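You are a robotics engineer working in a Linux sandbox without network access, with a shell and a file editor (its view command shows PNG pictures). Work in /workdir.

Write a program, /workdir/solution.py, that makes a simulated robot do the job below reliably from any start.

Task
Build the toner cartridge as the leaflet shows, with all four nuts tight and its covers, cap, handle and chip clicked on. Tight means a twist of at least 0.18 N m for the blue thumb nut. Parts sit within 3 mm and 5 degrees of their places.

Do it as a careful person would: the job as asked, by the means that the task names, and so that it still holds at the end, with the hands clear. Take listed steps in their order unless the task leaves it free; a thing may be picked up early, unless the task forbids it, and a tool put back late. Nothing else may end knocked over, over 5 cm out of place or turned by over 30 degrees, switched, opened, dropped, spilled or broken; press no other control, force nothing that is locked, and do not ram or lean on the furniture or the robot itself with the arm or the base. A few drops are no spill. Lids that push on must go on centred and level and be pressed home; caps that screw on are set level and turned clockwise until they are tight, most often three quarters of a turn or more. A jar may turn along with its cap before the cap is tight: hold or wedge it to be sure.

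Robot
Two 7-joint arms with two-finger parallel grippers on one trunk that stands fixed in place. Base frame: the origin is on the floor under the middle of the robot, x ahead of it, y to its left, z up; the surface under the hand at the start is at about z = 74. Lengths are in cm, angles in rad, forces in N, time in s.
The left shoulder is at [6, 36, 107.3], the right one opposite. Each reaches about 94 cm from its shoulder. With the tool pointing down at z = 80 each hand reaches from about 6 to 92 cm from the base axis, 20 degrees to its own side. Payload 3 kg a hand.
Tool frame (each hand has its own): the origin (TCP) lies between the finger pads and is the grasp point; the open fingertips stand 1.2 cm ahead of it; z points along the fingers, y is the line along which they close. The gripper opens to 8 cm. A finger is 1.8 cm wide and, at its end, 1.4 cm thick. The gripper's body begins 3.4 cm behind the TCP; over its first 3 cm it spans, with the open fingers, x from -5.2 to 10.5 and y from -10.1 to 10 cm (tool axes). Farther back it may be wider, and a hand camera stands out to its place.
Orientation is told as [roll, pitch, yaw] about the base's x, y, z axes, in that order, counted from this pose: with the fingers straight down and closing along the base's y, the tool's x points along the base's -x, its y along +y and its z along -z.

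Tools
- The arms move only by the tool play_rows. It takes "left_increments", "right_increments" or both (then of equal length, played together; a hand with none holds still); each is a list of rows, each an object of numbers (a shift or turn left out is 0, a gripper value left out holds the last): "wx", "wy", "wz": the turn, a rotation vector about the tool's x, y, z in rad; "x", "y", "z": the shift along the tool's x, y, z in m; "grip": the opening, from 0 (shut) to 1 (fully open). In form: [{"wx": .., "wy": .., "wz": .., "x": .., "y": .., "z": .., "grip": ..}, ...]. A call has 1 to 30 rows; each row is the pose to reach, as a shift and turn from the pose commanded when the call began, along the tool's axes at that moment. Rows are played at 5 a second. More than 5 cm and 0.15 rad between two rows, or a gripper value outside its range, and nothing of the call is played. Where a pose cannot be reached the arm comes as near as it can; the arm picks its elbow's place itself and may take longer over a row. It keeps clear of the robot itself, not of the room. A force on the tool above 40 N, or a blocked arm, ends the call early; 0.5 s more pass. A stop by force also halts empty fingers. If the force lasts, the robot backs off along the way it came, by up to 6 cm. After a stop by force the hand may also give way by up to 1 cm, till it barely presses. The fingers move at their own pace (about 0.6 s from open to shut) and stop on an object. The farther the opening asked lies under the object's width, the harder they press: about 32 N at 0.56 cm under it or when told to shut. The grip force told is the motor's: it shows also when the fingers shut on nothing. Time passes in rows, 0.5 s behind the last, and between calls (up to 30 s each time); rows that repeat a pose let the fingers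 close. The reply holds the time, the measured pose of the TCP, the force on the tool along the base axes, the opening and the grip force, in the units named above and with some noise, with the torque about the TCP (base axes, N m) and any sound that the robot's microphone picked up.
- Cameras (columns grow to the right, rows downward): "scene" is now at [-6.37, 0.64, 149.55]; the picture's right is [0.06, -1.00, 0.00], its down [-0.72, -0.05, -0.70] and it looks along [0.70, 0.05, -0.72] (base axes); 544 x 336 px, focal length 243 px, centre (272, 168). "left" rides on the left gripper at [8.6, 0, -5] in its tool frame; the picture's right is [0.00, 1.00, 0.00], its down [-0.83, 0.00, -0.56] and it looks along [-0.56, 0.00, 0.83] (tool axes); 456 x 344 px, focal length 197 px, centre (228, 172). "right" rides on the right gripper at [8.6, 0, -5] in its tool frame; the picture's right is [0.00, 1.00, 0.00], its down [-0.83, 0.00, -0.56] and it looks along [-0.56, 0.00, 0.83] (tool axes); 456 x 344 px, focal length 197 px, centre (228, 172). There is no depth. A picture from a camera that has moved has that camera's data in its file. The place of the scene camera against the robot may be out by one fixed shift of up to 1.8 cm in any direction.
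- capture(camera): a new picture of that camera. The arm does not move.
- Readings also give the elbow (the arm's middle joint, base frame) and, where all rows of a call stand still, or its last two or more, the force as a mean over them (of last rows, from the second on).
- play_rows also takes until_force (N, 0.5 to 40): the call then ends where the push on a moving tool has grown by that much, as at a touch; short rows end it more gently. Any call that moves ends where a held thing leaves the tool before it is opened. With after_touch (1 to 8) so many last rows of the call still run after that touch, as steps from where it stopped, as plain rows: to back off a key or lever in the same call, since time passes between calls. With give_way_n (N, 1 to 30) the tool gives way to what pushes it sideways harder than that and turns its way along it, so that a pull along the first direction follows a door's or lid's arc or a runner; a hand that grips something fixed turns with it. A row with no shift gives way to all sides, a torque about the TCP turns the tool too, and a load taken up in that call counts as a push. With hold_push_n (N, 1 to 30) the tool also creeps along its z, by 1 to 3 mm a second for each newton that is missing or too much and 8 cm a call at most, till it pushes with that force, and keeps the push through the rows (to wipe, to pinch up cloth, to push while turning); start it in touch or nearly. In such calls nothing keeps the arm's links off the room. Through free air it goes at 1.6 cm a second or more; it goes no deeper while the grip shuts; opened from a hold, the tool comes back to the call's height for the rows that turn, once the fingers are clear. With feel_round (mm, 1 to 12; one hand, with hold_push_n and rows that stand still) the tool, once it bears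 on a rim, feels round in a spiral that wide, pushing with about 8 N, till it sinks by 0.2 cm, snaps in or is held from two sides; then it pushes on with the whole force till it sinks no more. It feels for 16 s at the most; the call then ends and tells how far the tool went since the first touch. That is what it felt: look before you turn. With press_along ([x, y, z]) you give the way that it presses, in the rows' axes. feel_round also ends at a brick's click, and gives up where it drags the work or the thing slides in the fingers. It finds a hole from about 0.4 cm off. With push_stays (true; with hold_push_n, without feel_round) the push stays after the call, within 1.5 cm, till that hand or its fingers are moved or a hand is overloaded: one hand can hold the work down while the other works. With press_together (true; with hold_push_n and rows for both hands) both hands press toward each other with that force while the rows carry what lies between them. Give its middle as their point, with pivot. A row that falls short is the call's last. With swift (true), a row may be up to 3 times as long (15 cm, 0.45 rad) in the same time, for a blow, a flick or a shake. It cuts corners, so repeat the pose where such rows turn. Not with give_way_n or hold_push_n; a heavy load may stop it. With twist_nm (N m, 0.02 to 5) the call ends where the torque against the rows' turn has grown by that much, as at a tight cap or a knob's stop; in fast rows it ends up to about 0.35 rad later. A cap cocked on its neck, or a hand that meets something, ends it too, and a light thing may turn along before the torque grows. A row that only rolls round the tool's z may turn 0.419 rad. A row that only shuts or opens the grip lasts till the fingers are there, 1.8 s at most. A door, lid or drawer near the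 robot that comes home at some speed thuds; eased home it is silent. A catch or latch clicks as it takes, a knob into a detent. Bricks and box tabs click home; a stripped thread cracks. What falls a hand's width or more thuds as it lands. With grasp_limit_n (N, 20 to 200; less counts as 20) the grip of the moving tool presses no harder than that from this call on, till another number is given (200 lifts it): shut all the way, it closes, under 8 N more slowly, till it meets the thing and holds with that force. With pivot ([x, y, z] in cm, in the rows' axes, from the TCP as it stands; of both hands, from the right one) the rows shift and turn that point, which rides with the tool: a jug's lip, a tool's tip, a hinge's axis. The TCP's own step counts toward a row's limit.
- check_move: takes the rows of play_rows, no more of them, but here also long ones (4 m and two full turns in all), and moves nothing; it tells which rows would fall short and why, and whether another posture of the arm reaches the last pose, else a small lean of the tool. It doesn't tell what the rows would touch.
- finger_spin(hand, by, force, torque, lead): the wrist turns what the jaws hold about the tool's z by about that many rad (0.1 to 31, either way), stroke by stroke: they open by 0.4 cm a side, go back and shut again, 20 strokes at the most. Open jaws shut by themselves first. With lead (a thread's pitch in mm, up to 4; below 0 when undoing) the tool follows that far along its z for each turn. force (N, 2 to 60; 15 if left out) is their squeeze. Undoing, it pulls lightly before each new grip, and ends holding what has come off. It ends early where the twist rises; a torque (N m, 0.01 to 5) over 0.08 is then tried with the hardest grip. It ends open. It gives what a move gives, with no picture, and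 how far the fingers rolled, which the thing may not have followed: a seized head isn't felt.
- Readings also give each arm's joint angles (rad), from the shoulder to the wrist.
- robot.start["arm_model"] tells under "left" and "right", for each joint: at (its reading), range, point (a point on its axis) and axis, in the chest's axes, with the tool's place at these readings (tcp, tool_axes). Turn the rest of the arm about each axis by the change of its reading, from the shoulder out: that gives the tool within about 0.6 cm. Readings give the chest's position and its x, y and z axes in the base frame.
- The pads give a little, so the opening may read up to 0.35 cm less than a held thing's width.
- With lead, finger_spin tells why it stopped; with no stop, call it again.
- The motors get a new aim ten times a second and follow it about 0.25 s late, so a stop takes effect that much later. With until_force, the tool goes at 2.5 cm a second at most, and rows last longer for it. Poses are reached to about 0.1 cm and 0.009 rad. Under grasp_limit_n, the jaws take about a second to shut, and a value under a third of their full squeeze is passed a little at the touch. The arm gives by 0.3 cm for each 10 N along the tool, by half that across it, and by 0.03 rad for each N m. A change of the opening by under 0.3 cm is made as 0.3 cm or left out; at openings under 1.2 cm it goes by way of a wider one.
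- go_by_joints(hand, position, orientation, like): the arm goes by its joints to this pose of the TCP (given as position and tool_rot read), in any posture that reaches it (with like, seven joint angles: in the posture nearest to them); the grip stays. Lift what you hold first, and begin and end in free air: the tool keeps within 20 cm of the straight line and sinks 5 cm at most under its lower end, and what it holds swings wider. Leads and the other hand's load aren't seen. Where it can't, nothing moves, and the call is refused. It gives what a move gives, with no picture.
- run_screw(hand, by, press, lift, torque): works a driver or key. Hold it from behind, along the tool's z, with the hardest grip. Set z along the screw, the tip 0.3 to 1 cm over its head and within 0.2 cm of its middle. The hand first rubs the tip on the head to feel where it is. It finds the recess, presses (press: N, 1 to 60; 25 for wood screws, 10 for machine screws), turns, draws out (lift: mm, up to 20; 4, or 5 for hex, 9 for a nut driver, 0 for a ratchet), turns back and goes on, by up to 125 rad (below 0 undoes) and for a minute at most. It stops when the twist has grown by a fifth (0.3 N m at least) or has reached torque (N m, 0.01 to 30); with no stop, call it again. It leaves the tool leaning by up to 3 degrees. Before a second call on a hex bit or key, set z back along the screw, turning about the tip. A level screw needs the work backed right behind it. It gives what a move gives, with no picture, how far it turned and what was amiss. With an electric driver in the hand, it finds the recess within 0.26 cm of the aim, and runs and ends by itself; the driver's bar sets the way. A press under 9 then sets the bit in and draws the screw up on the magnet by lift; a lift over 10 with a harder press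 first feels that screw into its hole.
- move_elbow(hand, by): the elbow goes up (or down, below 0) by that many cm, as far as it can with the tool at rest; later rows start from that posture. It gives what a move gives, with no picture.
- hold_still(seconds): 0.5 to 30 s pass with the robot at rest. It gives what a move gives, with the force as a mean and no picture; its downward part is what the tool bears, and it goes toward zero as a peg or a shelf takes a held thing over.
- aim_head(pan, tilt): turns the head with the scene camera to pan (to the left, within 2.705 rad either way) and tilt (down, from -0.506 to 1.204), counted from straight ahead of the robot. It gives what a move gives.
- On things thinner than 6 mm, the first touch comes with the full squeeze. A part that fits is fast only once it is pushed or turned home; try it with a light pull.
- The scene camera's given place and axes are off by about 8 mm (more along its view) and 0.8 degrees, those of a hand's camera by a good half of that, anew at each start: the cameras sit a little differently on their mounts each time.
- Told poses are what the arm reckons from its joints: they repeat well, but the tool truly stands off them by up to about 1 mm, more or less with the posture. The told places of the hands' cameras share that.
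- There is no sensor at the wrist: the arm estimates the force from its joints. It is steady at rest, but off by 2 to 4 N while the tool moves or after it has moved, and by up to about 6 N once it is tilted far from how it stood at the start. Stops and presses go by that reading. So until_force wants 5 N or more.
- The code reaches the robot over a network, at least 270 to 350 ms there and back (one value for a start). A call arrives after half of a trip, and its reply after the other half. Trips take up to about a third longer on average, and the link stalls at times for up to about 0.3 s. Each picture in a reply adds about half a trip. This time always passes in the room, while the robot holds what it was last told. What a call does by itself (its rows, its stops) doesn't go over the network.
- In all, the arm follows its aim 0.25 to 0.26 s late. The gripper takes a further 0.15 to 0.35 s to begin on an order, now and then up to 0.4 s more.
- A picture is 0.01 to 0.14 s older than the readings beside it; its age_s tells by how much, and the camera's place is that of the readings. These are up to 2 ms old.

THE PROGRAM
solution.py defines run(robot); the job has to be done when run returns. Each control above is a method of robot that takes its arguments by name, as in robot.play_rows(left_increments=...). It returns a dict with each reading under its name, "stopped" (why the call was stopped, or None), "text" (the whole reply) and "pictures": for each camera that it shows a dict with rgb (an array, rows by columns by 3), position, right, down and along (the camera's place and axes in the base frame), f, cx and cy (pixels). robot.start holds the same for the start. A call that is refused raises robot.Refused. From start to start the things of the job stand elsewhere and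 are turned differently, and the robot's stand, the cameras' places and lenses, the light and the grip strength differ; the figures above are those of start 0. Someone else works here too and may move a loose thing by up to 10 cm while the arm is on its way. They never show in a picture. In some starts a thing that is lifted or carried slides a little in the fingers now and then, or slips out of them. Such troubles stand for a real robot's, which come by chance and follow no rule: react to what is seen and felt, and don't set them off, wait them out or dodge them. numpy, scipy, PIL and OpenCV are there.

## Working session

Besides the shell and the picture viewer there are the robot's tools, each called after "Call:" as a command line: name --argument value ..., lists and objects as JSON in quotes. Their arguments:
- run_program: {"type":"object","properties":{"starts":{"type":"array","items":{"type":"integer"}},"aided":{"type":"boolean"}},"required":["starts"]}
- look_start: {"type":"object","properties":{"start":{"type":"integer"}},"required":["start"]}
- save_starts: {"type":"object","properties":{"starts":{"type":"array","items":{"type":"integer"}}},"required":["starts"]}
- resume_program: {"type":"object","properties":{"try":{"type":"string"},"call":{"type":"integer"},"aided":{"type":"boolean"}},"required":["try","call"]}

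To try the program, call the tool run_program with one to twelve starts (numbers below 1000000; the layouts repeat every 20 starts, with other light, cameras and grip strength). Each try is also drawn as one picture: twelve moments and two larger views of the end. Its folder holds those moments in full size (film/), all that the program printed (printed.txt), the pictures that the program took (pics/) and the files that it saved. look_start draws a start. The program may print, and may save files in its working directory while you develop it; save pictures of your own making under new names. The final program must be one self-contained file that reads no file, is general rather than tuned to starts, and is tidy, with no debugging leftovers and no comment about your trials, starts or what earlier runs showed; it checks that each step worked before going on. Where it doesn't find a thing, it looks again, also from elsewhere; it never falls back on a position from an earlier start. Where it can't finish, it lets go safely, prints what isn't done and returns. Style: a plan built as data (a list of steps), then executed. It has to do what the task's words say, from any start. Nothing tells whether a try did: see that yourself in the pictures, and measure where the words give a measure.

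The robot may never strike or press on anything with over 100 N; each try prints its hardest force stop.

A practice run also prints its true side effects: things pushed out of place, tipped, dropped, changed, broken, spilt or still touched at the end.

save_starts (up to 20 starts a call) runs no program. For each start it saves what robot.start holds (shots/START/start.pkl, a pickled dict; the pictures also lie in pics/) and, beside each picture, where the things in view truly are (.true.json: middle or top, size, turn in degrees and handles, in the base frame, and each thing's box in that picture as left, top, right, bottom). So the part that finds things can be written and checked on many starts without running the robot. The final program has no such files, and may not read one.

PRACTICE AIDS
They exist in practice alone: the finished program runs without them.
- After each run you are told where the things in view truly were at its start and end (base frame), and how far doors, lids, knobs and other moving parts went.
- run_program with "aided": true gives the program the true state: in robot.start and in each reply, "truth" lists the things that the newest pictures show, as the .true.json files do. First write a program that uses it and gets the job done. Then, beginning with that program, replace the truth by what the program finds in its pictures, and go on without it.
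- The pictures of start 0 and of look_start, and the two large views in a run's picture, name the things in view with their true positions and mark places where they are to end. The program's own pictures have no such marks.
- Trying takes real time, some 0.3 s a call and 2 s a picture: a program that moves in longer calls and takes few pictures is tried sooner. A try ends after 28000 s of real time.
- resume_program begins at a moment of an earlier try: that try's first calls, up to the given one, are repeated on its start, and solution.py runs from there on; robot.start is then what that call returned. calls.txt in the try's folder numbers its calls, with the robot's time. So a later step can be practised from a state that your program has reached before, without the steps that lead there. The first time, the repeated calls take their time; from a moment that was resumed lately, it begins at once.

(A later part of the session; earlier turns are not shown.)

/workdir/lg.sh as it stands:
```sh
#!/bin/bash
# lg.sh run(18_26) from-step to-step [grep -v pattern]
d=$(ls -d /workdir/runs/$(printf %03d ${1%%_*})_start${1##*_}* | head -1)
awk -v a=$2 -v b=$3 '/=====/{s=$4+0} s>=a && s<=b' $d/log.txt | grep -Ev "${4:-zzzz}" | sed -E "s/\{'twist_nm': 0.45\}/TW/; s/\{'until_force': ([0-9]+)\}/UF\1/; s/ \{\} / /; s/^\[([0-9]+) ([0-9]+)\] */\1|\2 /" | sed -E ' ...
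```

```bash
cd /workdir && cat src/85_skills.py
```

```text
# ---------------------------------------------------------------- taking, setting down, pressing

ATTEMPTS, PATIENCE = 12, 240


def examine(world, arm, part, yaw):
    """Looks closely at a part from two places, and at the housing if the part is on it; returns whether it is seen.

    A part at about the height at which it would rest in the rack or on a plate is taken to rest there.
    """
    small = KINDS[part.name].small
    world.park(world.partner(arm))
    distance, pitch = (16, 0.1) if small else (20, 0.4)
    pictures = [world.view(arm, part.centre, distance, yaw, pitch, offset) for offset in (-5.5, 5.5)]
    if part is not world.housing and math.dist(part.centre, world.housing.centre) < 17:
        world.refind(pictures, world.housing)
    seen = world.refind(pictures, part)
    above_notch, above_plate = part.centre[2] - TABLE - NOTCH, part.shape.lowest(part.frame) - TABLE - PLATE
    if part.name in SLOTS and abs(above_notch) < 0.5 and math.dist(part.centre, world.standing["rack"].centre) < 13:
        part.frame = shift(z=-above_notch) @ part.frame
    elif small and abs(above_plate) < 0.2:
        part.frame = shift(z=-above_plate) @ part.frame
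    return seen


def take(world, part, move):
    """Closes the fingers on the part."""
    arm, tool = move.arm, move.tool()
    world.travel(arm, tool @ shift(z=-2.5), move.grip.to_take)
    arm.settle(tool @ shift(z=-2.5))
    if arm.feel(tool, 0.5, 8) and not alike(arm.tool, tool, 0.3, 0.05):
        arm.back_off(4)
        arm.shunned.append(tool)
        raise Trouble(f"the fingers met something on their way to the {part.name}")
    arm.shut()
    if abs(arm.opening + 0.1 - move.grip.width) > 0.35:
        arm.open(move.grip.to_take)
        arm.back_off()
        raise Trouble(f"the fingers did not close on the {part.name}")
    missed_by = twist(inverse(arm.tool) @ tool) * [1, 0, 1, 0, 1, 0]
    arm.held, arm.move, arm.in_hand = part, move, untwist(missed_by) @ inverse(move.grip.frame)
    part.frame = arm.tool @ arm.in_hand


def let_go(arm):
    arm.open(arm.move.grip.to_leave)
    arm.back_off()


def place_held(arm, station):
    """The best of a station's poses for the part as it now sits in the hand, or None."""
    move = choose([arm], [Grip(inverse(arm.in_hand), arm.move.grip.width, 0.0)], station)
    return move and move.frames[0]


def set_down(world, arm, wanted):
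    """Sets the held part down where wanted or, if that can no longer be done, on some berth."""
    part = arm.held
    for looked in (False, True):
        goal = place_held(arm, leaving(world, part, wanted[None]))
        if goal is None:
            goal = place_held(arm, leaving(world, part, *berths(world, part)))
        if goal is None:
            break
        world.travel(arm, shift(z=2) @ goal @ inverse(arm.in_hand))
        if not looked:
            world.check_hold(world.look(arm), arm, least=PLAIN)
    arm.feel(shift(z=TABLE - part.shape.lowest(part.frame)) @ arm.aim if goal is None else goal @ inverse(arm.in_hand),
             0.5, 7)
    let_go(arm)
    fallen = KINDS[part.name].at_rest(part.frame)
    part.frame = shift(z=part.shape.lowest(part.frame) - part.shape.lowest(fallen)) @ fallen


def push(arm):
    """Presses straight down, harder and harder, until something clicks; returns whether it did."""
    clicks = arm.clicks
    for _ in range(9):
        clicked = arm.clicks > clicks
        stopped = arm.play(arm.path(arm.aim, shift(z=-0.25) @ arm.aim, 0.13))
        if clicked or stopped or arm.reading("ft_force")[2] > 30:
            break
    arm.play([shift(z=0.05) @ arm.tool] * 2)
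    return arm.clicks > clicks


def stance(world, arms, tools, opening, extra=()):
    """The best of some tool poses, given in the housing's frame with their costs, for a hand that holds nothing."""
    grips = [Grip(tool, opening - 1.4, cost) for tool, cost in tools]
    return choose(arms, grips, Station(world.housing.frame[None], Obstacles(world.others() + list(extra)), True))


def fingertips_over(points, yaws, pitches):
    """Poses of a tool whose fingertips hang with their lowest edge over one of the points, and their costs."""
    leans = [shift(z=0.6) @ spin(Y * pitch) @ shift(-0.6 * np.sign(pitch), 0, TIP) @ DOWNWARD for pitch in pitches]
    return [(flat(*point, yaw) @ lean, i / 10) for i, point in enumerate(points) for yaw in yaws for lean in leans]


def press_home(world, seat):
    """Presses a part that lies on its seat with the closed fingertips, at one place after another, until it clicks."""
    for points in seat.presses:
        tools = fingertips_over(apply(seat.frame, points), np.arange(8) * math.pi / 4, (-0.3, -0.15, 0, 0.15, 0.3))
        move = stance(world, world.arms, tools, 0.0)
        if move and seat not in world.clicked:
            arm, clicks = move.arm, move.arm.clicks
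            world.park(world.partner(arm))
            world.hover(arm, shift(z=3) @ move.grip.frame, 0.0)
            tool = world.housing.frame @ move.grip.frame
            arm.settle(shift(z=0.5) @ tool)
            arm.feel(shift(z=-0.7) @ tool, 0.3, 7)
            push(arm)
            arm.back_off()
            if arm.clicks > clicks:
                world.clicked.add(seat)


# ---------------------------------------------------------------- mounting a part

def over_seat(world, arm, seat, height):
    """The pose of the tool that holds its part at this height over the seat."""
    return world.housing.frame @ shift(z=height - seat.release) @ arm.move.seated @ inverse(arm.in_hand)


def bring_over(world, arm, seat, suspect):
    """Carries the held part over its seat, and sees how it sits in the fingers and where the housing is."""
    part, taken = arm.held, arm.in_hand
    world.park(world.partner(arm))
    for looks in range(3):
        world.travel(arm, over_seat(world, arm, seat, seat.stops[0] + 2.5))
        picture = world.look(arm)
        world.check_hold(picture, arm, suspect=suspect and not looks)
        if not alike(arm.in_hand, taken, 0.35, 0.08):
            goal = place_held(arm, seating(world, part, seat))
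            if goal is None:
                raise Trouble(f"the {part.name} can't be mounted as it is held")
            arm.move.seated, taken = inverse(world.housing.frame) @ goal, arm.in_hand
        elif world.track(picture, world.housing):
            return
        else:
            world.oversee(arm)
    world.travel(arm, over_seat(world, arm, seat, seat.stops[0] + 2.5))


def line_up(world, arm, seat, height):
    """Brings the held part to this height, right over its seat."""
    for _ in range(3):
        arm.settle(over_seat(world, arm, seat, height), 1.0)
        picture = world.look(arm)
        world.check_hold(picture, arm, slides=())
        world.track(picture, world.housing)
        if alike(arm.tool, over_seat(world, arm, seat, height), 0.15, 0.015):
            break
    arm.settle(over_seat(world, arm, seat, height), 1.0)


def is_short(arm, goal):
    return arm.tool[2, 3] - goal[2, 3] > 0.2


def feel_round(arm, goal):
    """Presses on a part that stands on a rim and, if it still does not sink, feels round for its place."""
    for options in ({}, {"feel_round": 4}):
        if is_short(arm, goal):
            arm.press(8, **options)


def swing(arm, goal):
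    """Swings a bar that is on its stud a little each way, till its other hole finds the pin."""
    stud = pose(apply(arm.held.frame, BAR_HOLES[0] * X))
    for turn in (0.012, -0.012, 0.025, -0.025):
        if is_short(arm, goal):
            turned = stud @ spin(Z * turn) @ inverse(stud) @ goal
            touching = shift(z=arm.tool[2, 3] - goal[2, 3] - 0.1) @ turned
            arm.play(arm.path(arm.aim, touching, 0.05) + arm.path(touching, turned, 0.1), until_force=6)


def put_on(world, arm, seat, again):
    """Lines the held part up over its seat and lowers it; returns whether it went all the way."""
    part, kind = arm.held, KINDS[seat.name]
    bring_over(world, arm, seat, again)
    for height, below in zip(seat.stops, seat.stops[1:] + (seat.release,)):
        line_up(world, arm, seat, height)
        goal, before = over_seat(world, arm, seat, below), arm.in_hand
        arm.feel(goal, 0.3, 7)
        if seat.seek:
            seat.seek(arm, goal)
        if not kind.small:
            world.check_hold(world.look(arm), arm)
        short = part.centre[2] - apply(goal @ before, part.shape.middle)[2]
        if short > 0.3 or kind.off(before, arm.in_hand)[1] > 0.04:
            arm.go([(shift(z=seat.stops[0] + 1 - below) @ arm.tool, 1.0)])
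            world.oversee(arm)
            return False
    return True


def misfit(world, part, seat):
    """How far a part is from its seat: sideways, in height at its worse end, and by what angle."""
    goal = world.housing.frame @ shift(z=seat.rest) @ seat.frame
    x, y, z = part.centre - apply(goal, part.shape.middle)
    height = abs(z) + abs(part.frame[2, 0]) * part.shape.radius
    return math.hypot(x, y), height, KINDS[part.name].off(part.frame, goal)[1]


def is_on(world, part, seat):
    """Whether a part lies on its seat. A roller that is low enough can only be in its slots."""
    limits = (1.2 if part.name in SLOTS else 0.3, 0.6, 0.2 if KINDS[part.name].small else 0.08)
    return np.less(misfit(world, part, seat), limits).all()


def is_caught(world, part, seat):
    """Whether a roller lies in its slots with one collar up on the end wall."""
    sideways, height, angle = misfit(world, part, seat)
    return part.name in SLOTS and sideways < 1.0 and 0.02 < angle < 0.12 and height > 0.6


def ease_in(world, part):
    """Pinches a caught roller near its high end, and lifts and draws it off the wall."""
    outward, width = X * np.sign(part.frame[2, 0]), KINDS[part.name].grips[0].width
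    end = apply(inverse(world.housing.frame), apply(part.frame, 11.2 * outward))
    grips = from_above(*end[:2], WALL + 0.1, LENGTHWISE, width)
    move = stance(world, world.arms, [(grip.frame, grip.cost) for grip in grips], grips[0].to_take)
    if move is None:
        raise Trouble(f"there is no room to ease the {part.name} in")
    arm, tool = move.arm, move.tool()
    world.park(world.partner(arm))
    world.travel(arm, shift(z=2.5) @ tool, move.grip.to_take)
    arm.settle(shift(z=2.5) @ tool)
    arm.feel(tool, 0.5, 8)
    arm.shut()
    arm.feel(pose(0.3 * Z - 0.6 * part.frame[:3, :3] @ outward) @ arm.aim, 0.1, 8)
    arm.open(move.grip.to_leave)
    arm.back_off()


def next_part(world, seat):
    """The handiest loose part of the kind that the seat takes."""
    parts = [part for part in world.loose if part.name == seat.name]
    if not parts:
        parts = [unplaced(seat.name)]
        world.search(parts[0])
        world.loose += parts
    goal = world.housing.frame @ seat.frame
    parts.sort(key=lambda part: math.dist(part.centre, goal[:3, 3]) + 30 * slant(part.frame))
    return next((part for part in parts[:-1] if is_on(world, part, seat) or route(world, part, seat)), parts[-1])


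def recover(world):
    """Sets down what a hand still holds, and takes the hands off the work."""
    for arm in world.arms:
        for _ in range(3):
            with contextlib.suppress(Trouble):
                if arm.held:
                    set_down(world, arm, shift(z=0.1) @ arm.move.frames[0])
                elif arm.pressing:
                    arm.back_off()


def make_move(world, part, move, seat):
    """Takes a part to a berth or to its seat; there it is pressed home if it is one that clicks on."""
    arm = move.arm
    take(world, part, move)
    if move.seated is None:
        set_down(world, arm, move.frames[1])
        return
    clicks = arm.clicks
    if not any(put_on(world, arm, seat, again) for again in (False, True, True)):
        raise Trouble(f"the {part.name} would not go on")
    if seat.presses and (arm.clicks > clicks or push(arm)):
        world.clicked.add(seat)
    let_go(arm)
    part.frame = world.housing.frame @ shift(z=seat.rest) @ seat.frame


def make_room(world, part):
    """Moves a neighbour away from a part that can't be got at, though not onto the housing."""
    def way_out(other):
        sets = [berths(world, other)] + ([small_berths(world, other, upright=False)] if KINDS[other.name].small else [])
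        frames, costs = map(np.concatenate, zip(*sets))
        clear = world.housing.shape.distance(apply(inverse(world.housing.frame), frames[:, :3, 3])) > 4
        return move_away(world, other, frames[clear], (costs + 9 * alike(frames, part.frame, 10, math.pi))[clear])

    gaps = {other: other.shape.distance(apply(inverse(other.frame), [part.centre]))[0] for other in world.loose}
    for other in sorted((other for other in gaps if other is not part and gaps[other] < 8), key=gaps.get):
        move = way_out(other)
        if move and examine(world, move.arm, other, move.arm.yaw(move.tool())) and (move := way_out(other)):
            world.park(world.partner(move.arm))
            return make_move(world, other, move, None)


def bring(world, part, seat):
    """Brings a part to its seat, by as many moves as it takes, until it is seen to sit there.

    One that clicks on but has not done so in the hand is pressed with the fingertips, and else put
    on anew. One that can't be got at is looked at from other sides, and room is made around it.
    """
    arm, pressed, stuck, end = None, False, 0, world.clock + PATIENCE
    for _ in range(ATTEMPTS):
        try:
            move = None if stuck or (arm and misfit(world, part, seat)[0] < 0.7) else route(world, part, seat)
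            arm, expected = move.arm if move else arm or world.nearer_arm(part.centre), part.frame
            yaw = arm.easiest_yaw(expected) + (-1) ** stuck if stuck else arm.yaw(move.tool() if move else arm.tool)
            seen = examine(world, arm, part, yaw)
            if seat in world.clicked or (seen and is_on(world, part, seat) and not seat.presses):
                return
            if not seen:
                world.search(part)
            elif is_caught(world, part, seat):
                ease_in(world, part)
                part.frame = world.housing.frame @ seat.frame
            elif is_on(world, part, seat) and not pressed:
                pressed = True
                press_home(world, seat)
            elif world.clock > end:
                break
            elif KINDS[part.name].travel(part.frame, expected) < 3:
                move = route(world, part, seat)
                stuck = 0 if move else stuck + 1
                if move and move.arm is arm:
                    pressed = False
                    make_move(world, part, move, seat)
                elif stuck in (2, 3):
                    make_room(world, part)
                elif stuck > 3:
                    break
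                arm = move.arm if move else arm
        except Lost:
            raise
        except Trouble as trouble:
            print(f"  {trouble}")
            recover(world)
    raise Trouble(f"the {part.name} could not be brought to its place")


def mount(world, seat):
    """Mounts a part, which counts as a piece of the housing from then on."""
    part = next_part(world, seat)
    bring(world, part, seat)
    world.loose.remove(part)
    world.mounted[seat] = seat.rest
    world.assemble()


def draw_near(world, easy=72.0, farthest=3.8):
    """Slides the housing toward the robot if it stands at the end of the arms' reach."""
    housing = world.housing
    things = Obstacles([(body.shape, body.frame) for body in world.bodies if body is not housing]).points
    for _ in range(3):
        ways = [way for way in np.arange(0, min(housing.frame[0, 3] - easy, farthest), 0.2)
                if housing.shape.distance(apply(inverse(shift(-way) @ housing.frame), things)).min() > 1.2]
        move = choose(world.arms, KINDS["housing"].grips, taking(world, housing, housing.frame))
        if not move or max(ways, default=0) < 1:
            return
        with contextlib.suppress(Trouble):
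            if not examine(world, move.arm, housing, move.arm.yaw(move.tool())):
                world.search(housing)
            elif alike(housing.frame, move.frames[0], 1.0, 0.05):
                move.frames[0] = housing.frame
                take(world, housing, move)
                move.arm.feel(shift(-max(ways)) @ move.arm.aim, 0.5, 15)
                let_go(move.arm)
                return


# ---------------------------------------------------------------- tightening a nut

STROKE, LEAD, NUT_OPENING, NUT_HOLD, TORQUE = 4.9, 0.1, 3.3, 2.1, 0.25
SWEEP = Shape(step=1.0).rod((0, 0, 0), 2, (3, 30), 11.5)


def hold_down(world, arm, turning):
    """Presses on the bearing bar of the arm's side, so that the housing does not turn with a nut.

    The hand leans outward, to leave room for the other wrist.
    """
    points = [(x, 13.3 * arm.side, END_WALL + 0.8) for x in (2, 0.5, -5.5)]
    tools = fingertips_over(points, np.array([0, -0.3, 0.3]) - arm.side * HALF, [-0.3])
    move = stance(world, [arm], tools, 0.0, [(SWEEP, pose(turning))])
    if move:
        world.hover(arm, shift(z=4) @ move.grip.frame, 0.0)
        tool = world.housing.frame @ move.grip.frame
        arm.go([(shift(z=0.4) @ tool, 1.5)])
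        arm.pressing = True
        arm.feel(shift(z=-0.9) @ tool, 0.25, 7)
        arm.press(15, push_stays=True)


def stroke(arm):
    """Turns the held nut as far as the wrist goes and takes it anew; returns whether the twist stopped it.

    The fingers turn back above the nut, where they pass over the lid's neck.
    """
    turn = [{"wz": STROKE * i / 12, "z": 0.0015 * i / 12} for i in range(1, 13)]
    back = [{"wz": STROKE * i / 12, "z": -0.018} for i in range(12, -1, -1)]
    rows = turn + [turn[-1], {**turn[-1], "grip": NUT_OPENING / 8}] + back + [back[-1], {}, {"grip": 0.0}]
    stopped = arm.rows(rows, twist_nm=0.45)
    if stopped and "torque" not in stopped:
        raise Trouble("the hand met something while it turned the nut")
    return bool(stopped)


def screw_down(world, arm, seat):
    """Runs a nut down its stud and pulls it tight; returns whether it came to the torque."""
    def start():
        centre = apply(world.housing.frame @ seat.frame, Z * NUT_HOLD)
        return tool_at(centre, arm.easiest_yaw(pose(centre)) + STROKE / 2)

    world.hover(arm, shift(z=4) @ inverse(world.housing.frame) @ start(), NUT_OPENING + 0.5)
    arm.settle(shift(z=2) @ start())
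    if arm.feel(start(), 0.5, 8):
        raise Trouble("the fingers met something on their way to the nut")
    arm.settle(start())
    arm.shut()
    for _ in range(2 + int(2 * math.pi * world.mounted[seat] / LEAD / STROKE)):
        if abs(arm.opening - 2.5) > 0.3:
            raise Trouble("the fingers did not close on the nut")
        if stroke(arm):
            break
    arm.open(NUT_OPENING)
    arm.settle(pose(start()[:3, 3], arm.aim[:3, :3]))
    for _ in range(5):
        stopped = arm.call("finger_spin", hand=arm.name, by=6, force=60, torque=TORQUE, lead=10 * LEAD)["stopped"]
        arm.aim = arm.tool
        if stopped:
            return "torque asked for" in stopped
    return False


def height_on_stud(world, arm, seat):
    """How far above its seat the hand's camera sees a nut."""
    picture, heights = world.look(arm), np.arange(-0.1, 1.0, 0.03)
    world.track(picture, world.housing)
    frames = world.housing.frame @ pose(np.outer(heights, Z)) @ seat.frame
    world.mounted[seat] = max(heights[rating([picture], KINDS["nut"].shape, frames).argmax()], 0.0)
    world.assemble()
    return world.mounted[seat]


def tighten(world, seat):
    """Screws down the nut that waits on this stud, while the other hand holds the housing."""
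    for _ in range(3):
        stud = apply(world.housing.frame @ seat.frame, Z * NUT_HOLD)
        arms = sorted(world.arms, key=lambda arm: -arm.side * seat.frame[1, 3])
        arm = next((arm for arm in arms if arm.spare(tool_at(stud)) > 0.3), None)
        if arm is None:
            break
        try:
            other = world.partner(arm)
            if arm is arms[0] and not other.pressing:
                world.park(arm)
                hold_down(world, other, stud)
            if arm is not arms[0] or not other.pressing:
                world.park(other)
            try:
                tight = screw_down(world, arm, seat)
            finally:
                arm.open(NUT_OPENING)
                arm.back_off(4)
            if height_on_stud(world, arm, seat) < 0.3 and tight:
                return
        except Trouble as trouble:
            print(f"  {trouble}")
            recover(world)
            world.park(world.partner(arm))
            world.oversee(arm)
    raise Trouble("the nut is not tight")
```

```bash
cd /workdir && W=170 ./lg.sh 32_69 6 6 " \. l at| hold #| track #" | tail -n +28; cat ev.py
```

```text
166|320 . l at [79.99,8.04,79.65] F [-2.5,.3,12.4] M [.2,.27,.22] op 2.33 35.6   
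167|321 . l at [80.01,8.06,79.65] F [-3.3,-.8,16.7] M [.21,.28,.11] op 2.33 35.8   
168|321 hold #62 drum  0.82/0.56 d[-.01,-.01,.02][0,0,-.001] at[80.1,3.78,78.93] err[0,.08,.03] 
169|324 . l at [80.01,8.05,79.64] F [-1.5,-1.7,20.4] M [.27,.5,.26] op 2.33 36.4   
170|325 . l at [80.04,8.07,79.64] F [-4.8,-2.7,25.3] M [.37,.65,.19] op 2.33 36.2   
171|325 hold #64 drum  0.83/0.56 d[-.01,0,0][0,.002,0] at[80.11,3.8,78.95] err[.01,.1,.05] 
172|327 . l at [80.05,8.08,79.64] F [-2.9,-4.3,28.9] M [.36,.71,.22] op 2.33 36.4   
173|329 . l at [80.06,8.07,79.63] F [-4.8,-3.8,33.1] M [.45,.81,.14] op 2.33 35.8   
174|330 . l UF7 at [80.14,8.07,79.66] F [-.5,-.9,3.4] M [.17,-.01,.05] op 2.33 35.7 STOP r3 the force on the tool passed its limit at 43 N (the readings are from after th
175|330 hold #66 drum  0.78/0.56 d[.01,0,0][0,-.001,-.001] at[80.22,3.8,78.94] err[.02,.1,.04] 
178|336 refind #67 housing True 0.75/0.62 d[.04,0,-.04][.001,-.001,.002] at[75.53,3.78,76.89] err[.03,.08,-.01] 
178|336 oversee  
178|336 put_on False rel[-1.89,-4.28,15.3] cpu4.2
182|346 holds #69 n2 gain -.00 kept 1.48[0,.19,.03] best 1.48[0,.19,.03] d[0,.0,0] 
183|350 hold #68 drum  0.72/0.76 d[0,.0,.03][0,-.003,0] at[80.2,3.89,81.03] err[0,.19,.03] 
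185|353 . l at [80.04,8.2,79.65] F [1.5,3.2,7.9] M [.08,.21,.12] op 2.33 36.1   
186|353 hold #71 drum  0.85/0.52 d[.02,0,.05][0,.004,0] at[80.13,3.93,78.89] err[.03,.13,-.01] 
187|356 . l at [80.05,8.19,79.63] F [-.8,5.4,13.1] M [.14,.37,.11] op 2.33 35.6   
188|357 . l at [80.07,8.18,79.64] F [-2.3,6.0,18.3] M [.2,.53,.08] op 2.33 36.0   
189|357 hold #73 drum  0.81/0.54 d[0,0,.01] at[80.15,3.91,78.92] err[.05,.21,.02] 
190|359 . l at [80.06,8.16,79.64] F [-.9,6.1,22.0] M [.25,.59,.06] op 2.33 36.1   
191|361 . l at [80.07,8.16,79.64] F [-3.0,6.3,28.2] M [.39,.77,.15] op 2.33 36.2   
192|361 hold #75 drum  0.79/0.52 d[0,-.001,0] at[80.14,3.88,78.95] slant0.01 err[.04,.18,.05] 
193|363 . l at [80.08,8.14,79.64] F [-1.5,6.4,32.0] M [.38,.84,-.04] op 2.33 35.8   
194|364 . l at [80.09,8.14,79.62] F [.3,6.1,36.3] M [.47,1.0,.15] op 2.33 36.2   
195|366 . l UF7 at [80.14,8.11,79.67] F [1.1,-1.0,5.3] M [.09,.29,.09] op 2.33 36.2 STOP r3 the force on the tool passed its limit at 43 N (the readings are from after th
196|366 hold #77 drum  0.76/0.53 d[0,.001,0] at[80.21,3.84,78.93] slant0.01 err[.01,.14,.03] 
199|372 refind #78 housing True 0.76/0.67 d[.04,-.05,.03][0,-.001,0] at[75.54,3.73,76.94] err[.04,.03,.04] 
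199|372 oversee  
199|372 put_on False rel[-1.87,-4.26,15.27] cpu4.1
202|380 holds  n1 gain 0.10 kept 1.19[-.17,.11,0] best 1.32[-.12,.1,-.11] d[-.04,.01,-.12] 
202|380 hold #79 drum  0.62/0.57 d[.23,0,-.07][0,-.016,-.001] at[68.63,30.81,78.6] slant0.02 err[-.17,.11,0] 
204|384 . l UF7 at [73.34,30.77,77.61] F [1.4,-1.4,1.0] M [.05,.16,.18] op 2.33 36.2   
206|388 set_down None 
206|388 route left seat=True c1.61 w2.4 lean[0,.0] tool[73.25,30.76,77.51] to[80.15,3.81,78.12] 
210|392 refind #80 drum True 0.72/0.99 d[-.12,-.03,-.32][0,.001,.003] at[68.97,30.88,76.43] err[-.03,.18,-.17] 
210|392 examine True [29.28,.43,1.54] 
210|392 route left seat=True c1.66 w2.4 lean[0,.0] tool[73.37,30.8,77.37] to[80.15,3.81,78.12] 
213|398 . l UF8 at [73.44,30.76,77.35] F [.5,-.3,.4] M [.09,-.16,.04] op 3.75 0.1   
214|399 take op 2.33 f 35.8 
216|403 hold #81 drum  0.76/0.51 d[-.13,0,.02][0,-.001,-.001] at[80.11,3.9,80.95] err[.01,.1,-.05] 
218|408 . l at [80.08,8.15,79.66] F [.5,-.8,10.4] M [.27,.34,.18] op 2.33 36.1   
219|408 hold #83 drum  0.83/0.57 d[0,0,.02][0,-.001,0] at[80.14,3.81,78.98] err[-.06,.11,.08] 
220|410 . l at [80.08,8.16,79.65] F [1.6,.5,16.1] M [.24,.42,.06] op 2.33 35.6   
221|411 . l at [80.06,8.15,79.67] F [2.7,1.2,19.6] M [.11,.48,-.02] op 2.29 35.9   
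222|411 hold #85 drum  0.82/0.57 d[0,.0,.01][0,-.001,0] at[80.13,3.81,79.0] err[-.07,.11,.1] 
223|414 . l at [80.06,8.15,79.66] F [1.5,.3,25.4] M [.11,.66,.03] op 2.33 35.8   
224|415 . l at [80.08,8.15,79.62] F [-.3,1.2,31.1] M [.26,.7,.08] op 2.33 35.8   
225|415 hold #87 drum  0.84/0.61 d[0,.0,0] at[80.15,3.81,78.95] slant0.01 err[-.05,.11,.05] 
226|417 . l at [80.08,8.15,79.64] F [0,1.9,35.5] M [.37,.8,.09] op 2.33 35.8   
227|419 . l at [80.16,8.22,79.66] F [.7,.2,4.4] M [.06,.19,.13] op 2.33 35.8 STOP r2 the force on the tool passed its limit at 40 N (the readings are from after the stop)
228|420 . l UF7 at [80.15,8.22,79.66] F [1.3,-.9,2.4] M [.03,.06,.1] op 2.33 36.3 STOP r3 force  
229|420 hold #89 drum  0.76/0.60 d[0,.001,0] at[80.22,3.89,78.98] err[.02,.19,.08] 
232|426 refind #90 housing True 0.75/0.59 d[-.01,.01,-.01][.002,-.001,.002] at[75.47,3.76,76.93] err[-.03,.06,.03] 
232|426 oversee  cpu1.6
232|426 put_on False rel[-1.77,-4.16,15.37] cpu4.4
236|437 holds #92 n2 gain 0.01 kept 1.44[-.02,.19,0] best 1.44[-.02,.19,0] d[0,0,0] 
237|442 hold #91 drum  0.74/0.70 d[0,.0,-.01][0,.001,0] at[80.08,3.89,81.0] slant0.01 err[-.02,.19,0] 
239|445 . l at [80.01,8.24,79.66] F [-.3,1.5,11.7] M [.32,.45,-.02] op 2.33 36.1   
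240|445 hold #94 drum  0.83/0.56 d[-.01,0,.01][0,.0,0] at[80.07,3.91,78.95] slant0.01 err[-.03,.11,.05] 
241|448 . l at [80.04,8.26,79.65] F [-1.7,2.2,17.5] M [.41,.57,0] op 2.33 36.5   
242|449 . l at [80.04,8.25,79.64] F [-1.3,4.1,21.6] M [.46,.66,-.03] op 2.33 35.9   
243|449 hold #96 drum  0.84/0.58 d[0,0,.01] at[80.13,3.92,78.96] err[.03,.12,.06] 
244|451 . l at [80.05,8.25,79.65] F [-1.6,5.5,27.3] M [.56,.75,-.06] op 2.33 36.0   
245|452 . l at [80.05,8.2,79.62] F [0,5.6,33.0] M [.6,.91,-.01] op 2.33 35.6   
246|452 hold #98 drum  0.82/0.58 d[0,.001,0] at[80.11,3.87,78.93] slant0.01 err[.01,.17,.03] 
247|455 . l at [80.05,8.2,79.63] F [-2.1,6.6,37.2] M [.68,.92,-.16] op 2.33 35.8   
248|456 . l at [80.16,8.23,79.68] F [.4,-.6,5.1] M [.21,.08,.01] op 2.33 36.1 STOP r2 the force on the tool passed its limit at 42 N (the readings are from after the stop
249|458 . l UF7 at [80.16,8.23,79.68] F [2.0,-1.3,2.0] M [.15,0,.06] op 2.33 36.3 STOP r3 force  
250|458 hold #100 drum  0.80/0.57 d[0,0,0] at[80.23,3.9,78.99] err[.03,.2,.09] 
253|464 refind #101 housing True 0.76/0.61 d[.07,.04,-.04][0,-.002,-.001] at[75.54,3.78,76.88] err[.04,.08,-.02] 
253|464 oversee  
253|464 put_on False rel[-1.79,-4.14,15.34] cpu3.5
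257|473 holds #103 n2 gain -.00 kept 1.46[.02,.15,.06] best 1.46[.02,.15,.06] d[0,0,.0] 
258|477 hold #102 drum  0.74/0.72 d[0,0,-.03][0,.002,0] at[80.12,3.85,81.06] slant0.01 err[.02,.15,.06] 
260|480 . l at [80.01,8.18,79.65] F [-2.5,1.2,9.6] M [.2,.17,.09] op 2.33 36.2   
261|480 hold #105 drum  0.84/0.58 d[.02,-.01,.02][0,-.002,0] at[80.07,3.84,78.98] err[-.03,.14,.08] 
262|482 . l at [80.02,8.17,79.64] F [-2.2,2.0,15.2] M [.26,.31,.05] op 2.33 35.8   
263|484 . l at [80.04,8.18,79.62] F [-3.7,3.0,21.6] M [.23,.55,-.04] op 2.33 35.8   
264|484 hold #107 drum  0.86/0.58 d[0,0,0] at[80.13,3.84,78.93] slant0.01 err[.03,.14,.03] 
265|486 . l at [80.05,8.18,79.64] F [-3.2,3.7,25.7] M [.22,.67,.03] op 2.33 35.7   
266|487 . l at [80.06,8.16,79.64] F [-5.2,4.3,31.9] M [.28,.83,.15] op 2.33 36.1   
267|487 hold #109 drum  0.84/0.57 d[0,0,0] at[80.13,3.82,78.98] err[.03,.12,.08] 
268|490 . l at [80.07,8.15,79.63] F [-3.7,3.2,37.1] M [.34,.97,.11] op 2.33 36.1   
269|491 . l at [80.17,8.16,79.65] F [-1.4,-.8,3.8] M [.07,.19,.12] op 2.33 35.4 STOP r2 the force on the tool passed its limit at 40 N (the readings are from after the st
270|492 . l UF7 at [80.09,8.17,79.65] F [-1.0,-1.9,3.3] M [.19,.09,.08] op 2.33 36.4 STOP r3 force  
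271|492 hold #111 drum  0.86/0.57 d[0,.0,0] at[80.15,3.83,78.97] slant0.01 err[-.05,.13,.07] 
274|499 refind #112 housing True 0.75/0.65 d[.05,.01,-.01][.002,-.002,0] at[75.53,3.74,76.92] err[.03,.14,.02] 
274|499 oversee  
274|499 put_on False rel[-1.89,-4.22,15.38] cpu3.4
277|507 holds  n1 gain 0.09 kept 1.13[-.04,.14,0] best 1.29[-.15,.14,-.13] d[.11,.01,-.13][0,-.01,0] 
277|507 hold #113 drum  0.63/0.49 d[.09,0,-.03][0,-.01,0] at[68.86,30.84,78.6] err[-.04,.14,0] 
279|511 . l UF7 at [73.41,30.75,77.45] F [1.3,-.4,.2] M [.13,-.01,.09] op 2.33 35.3   
281|515 set_down None 
281|515 route left seat=True c1.61 w2.4 lean[0,.0] tool[73.39,30.74,77.46] to[80.14,3.83,78.11] 
285|519 refind #114 drum True 0.73/1.00 d[.02,-.03,-.22][0,.0,0] at[68.97,30.85,76.47] err[-.03,.15,-.13] 
285|519 examine True [29.24,.42,1.54] 
285|519 STOP the drum could not be brought to its place
285|519 ===== 6 lay in the drum (wall 975 cpu 80)
285|519 route left seat=True c1.66 w2.4 lean[0,.0] tool[73.37,30.77,77.37] to[80.14,3.83,78.11] 
289|524 refind #115 drum True 0.72/0.99 d[.01,0,-.12][0,.001,.001] at[68.96,30.85,76.48] err[-.04,.15,-.12] 
289|524 examine True [29.24,.44,1.54] 
289|524 route left seat=True c1.66 w2.4 lean[0,.0] tool[73.36,30.77,77.38] to[80.14,3.83,78.11] 
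292|530 . l UF8 at [73.37,30.8,77.37] F [2.2,-.5,1.6] M [.23,-.02,.15] op 3.78 0.0   
293|532 take op 2.33 f 36.2 
295|536 hold #116 drum  0.75/0.55 d[-.1,0,.04][0,.0,-.004] at[80.16,3.89,81.1] slant0.01 err[.06,.19,.1] 
297|541 . l at [80.03,8.15,79.66] F [.6,1.3,10.5] M [.2,.29,-.05] op 2.33 36.3   
298|541 hold #118 drum  0.82/0.58 d[0,-.01,0][0,-.001,-.001] at[80.12,3.82,78.98] slant0.01 err[.02,.12,.08] 
299|543 . l at [80.04,8.13,79.63] F [-2.4,1.1,15.4] M [.21,.35,.01] op 2.33 36.4   
300|544 . l at [80.05,8.14,79.64] F [-4.5,1.9,20.3] M [.24,.41,-.07] op 2.33 35.9   
301|544 hold #120 drum  0.85/0.55 d[.02,0,0][0,-.004,0] at[80.14,3.8,78.93] err[.04,.1,.03] 
302|546 . l at [80.07,8.12,79.61] F [-4.7,2.3,24.7] M [.22,.54,.14] op 2.33 36.3   
303|548 . l at [80.07,8.12,79.62] F [-2.7,1.2,27.9] M [.2,.65,.1] op 2.33 35.9   
304|548 hold #122 drum  0.83/0.55 d[0,.0,.01][0,-.001,0] at[80.13,3.77,78.92] slant0.01 err[.03,.07,.02] 
305|550 . l at [80.07,8.12,79.62] F [-4.0,1.8,32.9] M [.28,.76,.09] op 2.33 35.9   
306|551 . l at [80.08,8.11,79.61] F [-4.5,1.9,37.3] M [.31,.94,.09] op 2.33 36.5   
307|553 . l UF7 at [80.17,8.14,79.67] F [-.9,-.5,5.3] M [.07,.06,.09] op 2.33 36.4 STOP r3 the force on the tool passed its limit at 42 N (the readings are from after the
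308|553 hold #124 drum  0.80/0.55 d[0,-.001,0] at[80.24,3.8,78.93] err[.04,.1,.03] 
311|559 refind #125 housing True 0.75/0.61 d[.03,.02,-.02][.001,-.001,.002] at[75.53,3.73,76.89] err[.03,.13,-.01] 
311|559 oversee  
311|559 put_on False rel[-1.77,-4.2,15.42] cpu2.9
313|564 holds  n1 gain 0.01 kept 1.17[-.04,.1,.07] best 1.29[-.07,-.06,-.31] d[.16,-.04,-.38] 
315|568 holds #127 n2 gain -.00 kept 1.40[-.04,.2,.05] best 1.40[-.04,.2,.05] d[0,.0,0][0,.0,0] 
316|573 hold #126 drum  0.73/0.67 d[-.01,0,.0][0,.003,.001] at[80.16,3.9,81.05] slant0.01 err[-.04,.1,.05] 
318|576 . l at [80.02,8.09,79.64] F [1.8,-2.0,8.9] M [.17,.12,.06] op 2.33 36.4   
319|576 hold #129 drum  0.85/0.57 d[.02,-.01,.03][0,0,.002] at[80.09,3.74,78.91] slant0.01 err[-.01,.14,.01] 
320|579 . l at [80.02,8.1,79.65] F [.5,-1.1,13.9] M [.21,.2,.07] op 2.33 36.0   
321|580 . l at [80.03,8.1,79.65] F [-.1,-2.4,18.0] M [.24,.33,.09] op 2.33 35.5   
322|580 hold #131 drum  0.86/0.58 d[0,0,.01][0,-.001,0] at[80.12,3.75,78.93] err[.02,.15,.03] 
323|582 . l at [80.04,8.09,79.63] F [-.9,-2.2,22.6] M [.27,.51,.21] op 2.33 36.4   
324|584 . l at [80.05,8.1,79.62] F [-.7,-3.5,26.4] M [.31,.72,.12] op 2.33 35.9   
325|584 hold #133 drum  0.83/0.59 d[0,0,.0][0,0,.0] at[80.11,3.75,78.93] slant0.01 err[.01,.15,.03] 
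326|586 . l at [80.06,8.1,79.63] F [-2.9,-3.7,30.8] M [.27,.87,.16] op 2.33 36.1   
327|587 . l at [80.07,8.11,79.62] F [-1.3,-4.2,34.5] M [.34,.87,.18] op 2.33 35.8   
328|588 . l UF7 at [80.2,8.16,79.65] F [0,.9,3.1] M [.14,.12,.04] op 2.33 36.1 STOP r3 the force on the tool passed its limit at 42 N (the readings are from after the sto
329|588 hold #135 drum  0.75/0.59 d[0,0,0] at[80.28,3.82,78.91] slant0.01 err[-.02,.12,.01] 
332|595 refind #136 housing True 0.75/0.63 d[.03,0,-.02][.001,-.001,0] at[75.53,3.72,76.9] err[.03,.12,0] 
332|595 oversee  
332|595 put_on False rel[-1.79,-4.24,15.32] cpu3.4
336|603 holds #138 n2 gain -.00 kept 1.44[.05,.19,-.02] best 1.44[.05,.19,-.02] d[0,.0,0] 
337|608 hold #137 drum  0.72/0.71 d[-.02,-.01,-.08][0,.01,0] at[80.15,3.89,80.98] slant0.01 err[.05,.19,.08] 
339|611 . l at [80.07,8.14,79.66] F [-.1,.2,11.0] M [.27,.25,.08] op 2.33 35.8   
340|611 hold #140 drum  0.83/0.59 d[.02,-.01,0][0,-.005,.001] at[80.17,3.81,78.98] slant0.01 err[-.03,.11,.08] 
341|613 . l at [80.08,8.14,79.65] F [-1.0,.4,15.5] M [.33,.37,.08] op 2.33 36.1   
342|615 . l at [80.08,8.12,79.63] F [0,.4,20.4] M [.3,.48,-.08] op 2.33 35.9   
343|615 hold #142 drum  0.84/0.58 d[0,-.001,0] at[80.14,3.78,78.93] slant0.01 err[-.06,.08,.03] 
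344|617 . l at [80.08,8.12,79.62] F [-.2,-.6,25.2] M [.32,.6,-.03] op 2.33 36.0   
345|618 . l at [80.08,8.12,79.63] F [-.1,-.1,29.3] M [.39,.68,-.07] op 2.33 35.4   
346|618 hold #144 drum  0.84/0.53 d[0,.0,0][0,-.001,0] at[80.14,3.78,78.93] err[-.06,.08,.03] 
347|621 . l at [80.08,8.12,79.62] F [-1.0,.2,33.7] M [.43,.82,-.08] op 2.33 36.0   
348|622 . l at [80.08,8.12,79.62] F [0,.5,37.7] M [.46,.89,-.06] op 2.33 36.0   
349|623 . l UF7 at [80.19,8.16,79.67] F [-.1,1.2,4.2] M [-.08,.09,-.05] op 2.33 35.8 STOP r2 the force on the tool passed its limit at 42 N (the readings are from after t
350|623 hold #146 drum  0.75/0.60 d[0,.0,0] at[80.26,3.82,78.96] err[-.04,.12,.06] 
353|630 refind #147 housing True 0.75/0.65 d[.03,.01,.01][.002,-.001,.002] at[75.53,3.73,76.93] err[.03,.13,.03] 
353|630 oversee  
353|630 put_on False rel[-1.7,-4.15,15.38] cpu3.9
356|638 holds  n1 gain 0.07 kept 1.16[-.01,.11,.05] best 1.31[-.11,.08,-.19] d[.1,.04,-.24][0,0,.0] 
356|638 hold #148 drum  0.63/0.52 d[.08,0,-.03][0,-.01,0] at[68.89,30.91,78.65] slant0.01 err[-.01,.11,.05] 
358|642 . l UF7 at [73.34,30.75,77.49] F [.7,-1.6,.9] M [.27,.06,.07] op 2.33 35.9   
360|645 set_down None 
360|645 route left seat=True c1.61 w2.4 lean[0,.0] tool[73.33,30.74,77.46] to[80.14,3.81,78.11] 
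364|650 refind #149 drum True 0.74/1.01 d[-.02,-.01,-.3][0,0,.004] at[68.95,30.83,76.39] err[-.05,.13,-.21] 
364|650 examine True [29.24,.42,1.54] 
364|650 route left seat=True c1.65 w2.4 lean[0,.0] tool[73.35,30.77,77.37] to[80.14,3.81,78.11] 
366|654 . l UF8 at [73.4,30.84,77.37] F [1.0,-2.0,.8] M [.13,.03,.05] op 3.75 0.0   
367|656 take op 2.33 f 35.8 
369|660 holds  n1 gain 0.10 kept 1.11[.04,-.04,0] best 1.28[.01,.05,-.09] d[-.09,-.02,-.09][0,.01,0] 
369|660 hold #150 drum  0.74/0.54 d[-.07,-.02,-.04][0,.007,-.005] at[80.11,3.85,81.01] slant0.01 err[.01,.05,-.09] 
371|664 . l at [80.08,8.21,79.69] F [-1.1,3.1,9.0] M [.15,.13,-.03] op 2.33 36.4   
372|664 hold #152 drum  0.80/0.55 d[0,.01,.04][0,-.003,.001] at[80.16,3.84,78.98] slant0.01 err[-.04,.14,-.02] 
373|667 . l at [80.08,8.2,79.68] F [.3,2.8,13.0] M [.18,.23,-.03] op 2.33 35.6   
374|668 . l at [80.08,8.17,79.65] F [.1,1.3,18.0] M [.24,.27,0] op 2.33 36.3   
375|668 hold #154 drum  0.81/0.58 d[0,.01,.03][0,-.002,.001] at[80.13,3.81,78.94] slant0.01 err[.03,.11,.04] 
376|670 . l at [80.07,8.19,79.67] F [1.0,1.8,23.9] M [.27,.46,-.04] op 2.33 36.8   
377|672 . l at [80.08,8.18,79.66] F [-.9,2.5,28.5] M [.3,.57,0] op 2.33 36.0   
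378|672 hold #156 drum  0.81/0.54 d[.01,0,.01][0,-.003,0] at[80.16,3.81,78.96] err[-.04,.11,.06] 
379|674 . l at [80.08,8.18,79.65] F [1.0,2.5,32.5] M [.33,.68,-.03] op 2.33 36.0   
380|675 . l at [80.08,8.18,79.64] F [.3,2.6,37.2] M [.43,.83,-.03] op 2.33 35.9   
381|676 . l UF7 at [80.16,8.23,79.64] F [-1.6,0,4.6] M [.06,.1,.18] op 2.33 35.7 STOP r3 the force on the tool passed its limit at 44 N (the readings are from after the s
382|676 hold #158 drum  0.77/0.58 d[0,.0,.01][0,-.001,0] at[80.24,3.86,78.94] slant0.01 err[.04,.16,.04] 
385|683 refind #159 housing True 0.74/0.66 d[.01,0,-.03][0,-.001,0] at[75.5,3.74,76.92] err[0,.14,.02] 
385|683 oversee  
385|683 put_on False rel[-1.77,-4.09,15.33] cpu3.3
389|692 holds #161 n2 gain 0.03 kept 1.42[.03,.13,.01] best 1.45[.03,.12,.01] d[.01,0,-.01] 
390|696 hold #160 drum  0.72/0.70 d[0,0,-.02][0,.002,0] at[80.13,3.83,81.01] err[.03,.13,-.09] 
392|700 . l at [80.03,8.21,79.66] F [.6,.1,9.3] M [.23,.13,.03] op 2.33 36.0   
393|700 hold #163 drum  0.84/0.54 d[.01,-.01,.06][0,.002,.001] at[80.13,3.84,78.93] err[.03,.14,.03] 
394|702 . l at [80.03,8.19,79.65] F [-.4,.7,13.5] M [.19,.36,.09] op 2.33 36.1   
395|703 . l at [80.04,8.19,79.64] F [-1.5,1.2,18.1] M [.24,.5,.07] op 2.33 36.1   
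396|703 hold #165 drum  0.85/0.54 d[0,0,.02][0,-.001,0] at[80.1,3.82,78.92] slant0.01 err[0,.12,.02] 
397|706 . l at [80.06,8.21,79.64] F [-3.3,2.4,23.2] M [.24,.56,-.11] op 2.33 36.0   
398|707 . l at [80.07,8.21,79.64] F [-2.6,2.6,27.2] M [.27,.64,-.1] op 2.33 36.1   
399|707 hold #167 drum  0.85/0.56 d[0,0,.01][0,-.001,0] at[80.16,3.84,78.95] err[-.04,.14,.05] 
400|710 . l at [80.07,8.19,79.64] F [-2.0,2.1,32.7] M [.4,.73,.08] op 2.33 35.5   
401|711 . l at [80.07,8.19,79.62] F [-2.8,2.7,36.7] M [.42,.8,-.02] op 2.33 36.1   
402|712 . l UF7 at [80.16,8.21,79.64] F [1.1,0,3.1] M [.03,.01,.01] op 2.33 36.2 STOP r2 the force on the tool passed its limit at 41 N (the readings are from after the s
403|712 hold #169 drum  0.77/0.55 d[0,0,.01][0,-.001,0] at[80.23,3.84,78.94] err[.03,.14,.04] 
406|718 refind #170 housing True 0.74/0.63 d[0,-.01,-.03][.001,-.002,.002] at[75.49,3.74,76.89] err[-.01,.14,-.01] 
406|718 oversee  
406|718 put_on False rel[-1.82,-4.09,15.38] cpu4.3
410|728 holds #172 n2 gain 0.01 kept 1.43[-.02,.13,.02] best 1.46[0,.13,0] d[0,.02,-.02][0,.0,0] 
411|732 hold #171 drum  0.74/0.69 d[0,0,-.04][0,.003,0] at[80.08,3.83,81.02] err[-.02,.13,.02] 
413|735 . l at [80.01,8.15,79.66] F [-2.6,1.1,10.6] M [.1,.33,-.07] op 2.33 36.6   
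414|735 hold #174 drum  0.84/0.51 d[.02,0,.01][0,-.004,.001] at[80.07,3.78,78.98] slant0.01 err[-.03,.18,.08] 
415|738 . l at [80.02,8.15,79.66] F [-3.0,1.8,16.9] M [.26,.41,.02] op 2.33 35.9   
416|739 . l at [80.03,8.15,79.65] F [-2.9,.2,20.4] M [.26,.51,.02] op 2.33 35.7   
417|739 hold #176 drum  0.87/0.54 d[0,.0,0][0,-.001,0] at[80.11,3.78,78.95] err[.01,.18,.05] 
418|742 . l at [80.09,8.17,78.65] F [-.8,-.6,2.4] M [.21,0,.12] op 2.33 36.2 STOP r2 the force on the tool passed its limit at 40 N (the readings are from after the stop)
420|743 hold #178 drum  0.87/0.50 d[0,0,.01][0,.0,0] at[79.99,3.79,78.49] err[-.01,.19,.09] 
422|747 . l UF7 at [80.09,8.19,78.79] F [1.0,-.1,.2] M [.07,.02,.09] op 2.33 36.4   
423|747 hold #180 drum  0.83/0.51 d[0,0,-.01] at[80.16,3.82,78.09] err[-.04,.12,.09] 
423|747 put_on True rel[-.01,.05,1.93] cpu3.9
429|755 refind #181 housing True 0.68/0.55 d[.05,-.01,.09][0,.0,0] at[75.57,3.72,77.0] err[.07,.12,.1] cpu2.8
429|755 refind #182 drum True 0.77/0.95 d[.04,.03,.12][0,.001,-.003] at[80.14,3.77,76.28] err[.04,.07,.08] 
429|755 examine True [.04,.03,0] cpu3.3
# replay of logged events
from dev import *
import dev, json
from PIL import Image
class FR:
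    def __init__(s): s.start=load('shots/0/start.pkl')
exec(open('/workdir/dbg.py').read().split('def _pics')[0].split('def _r(')[1].join(['def _r(','']))
_NM=dict(housing='housing',auger='auger',supply='supply',developer='developer',charge='charge',drum='imaging',bar='bearing',lid='lid',metering='metering',guard='guard',nut='nut',cap='cap',chip='chip',handle='handle')
def terr(e,b):
    c=[np.array(q['centre']) for q in e['truth'] if _NM.get(b.name,'#') in q['name']]
    return min((b.centre-x for x in c),key=np.linalg.norm).round(2) if c else None
def rd(run): return run if os.path.isdir(run) else sorted(glob.glob(f"/workdir/runs/{int(run.split('_')[0]):03d}_start{run.split('_')[1]}*"))[0]
@functools.lru_cache(None)
def events(run): return load(rd(run)+'/events.pkl')
@functools.lru_cache(None)
def picmap(run):
    c=[int(l.split()[0]) for l in open(rd(run)+'/calls.txt') if 'capture' in l]
    f=sorted((x[:-4] for x in glob.glob(rd(run)+'/pics/*.png')),key=lambda x:int(os.path.basename(x).split('_')[0]))
    return dict(zip(c[::-1],f[::-1]))
def picture(run,q):
    f=picmap(run)[q['call']];d=json.load(open(f+'.json'));d['rgb']=np.array(Image.open(f+'.png').convert('RGB'))
    p=Picture(d,q['camera'],q['cast'],[(hand_shape(q['hands'][0][0],False),q['hands'][0][1]),(hand_shape(q['hands'][1][0]),q['hands'][1][1])]);p.name=q['name'];p.tool=q['hands'][0][1];return p
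def event(run,i):
    e=events(run)[i];w=World(FR());_restore(w,e['snap'])
    for a,q in zip(w.arms,e['snap']['arms']):
        a.news[a.name+'_position']=q['tool'][:3,3];a.news[a.name+'_tool_rot']=Rotation.from_matrix(q['tool'][:3,:3]@np.diag([-1.,1,-1])).as_euler('xyz');a.news[a.name+'_opening']=q['opening']
    b=w.bodies[e['body']] if e['body'] is not None else Body(KINDS[e['name']].shape,e['before'],name=e['name'])
    return e,w,[picture(run,q) for q in e['pics']],b
def show(items,s=1.5,cols=2,crop=None,out='v/e.png',pad=25):
    ims=[]
    for run,i in items:
        e,w,ps,b=event(run,i);b.frame=e.get('after',b.frame)
        ims+=[overlay(p,[b],w.others(b),s=s,crop=crop,pad=pad) for p in ps]
    tile(ims,out,cols)
if __name__=='__main__':
    a=sys.argv[1:];s=float(a[0]);items=[];run=None
    for x in a[2:]:
        if '_' in x: run=x
        else: items.append((run,int(x)))
    show(items,abs(s),int(a[1]),'auto' if s<0 else None)
```

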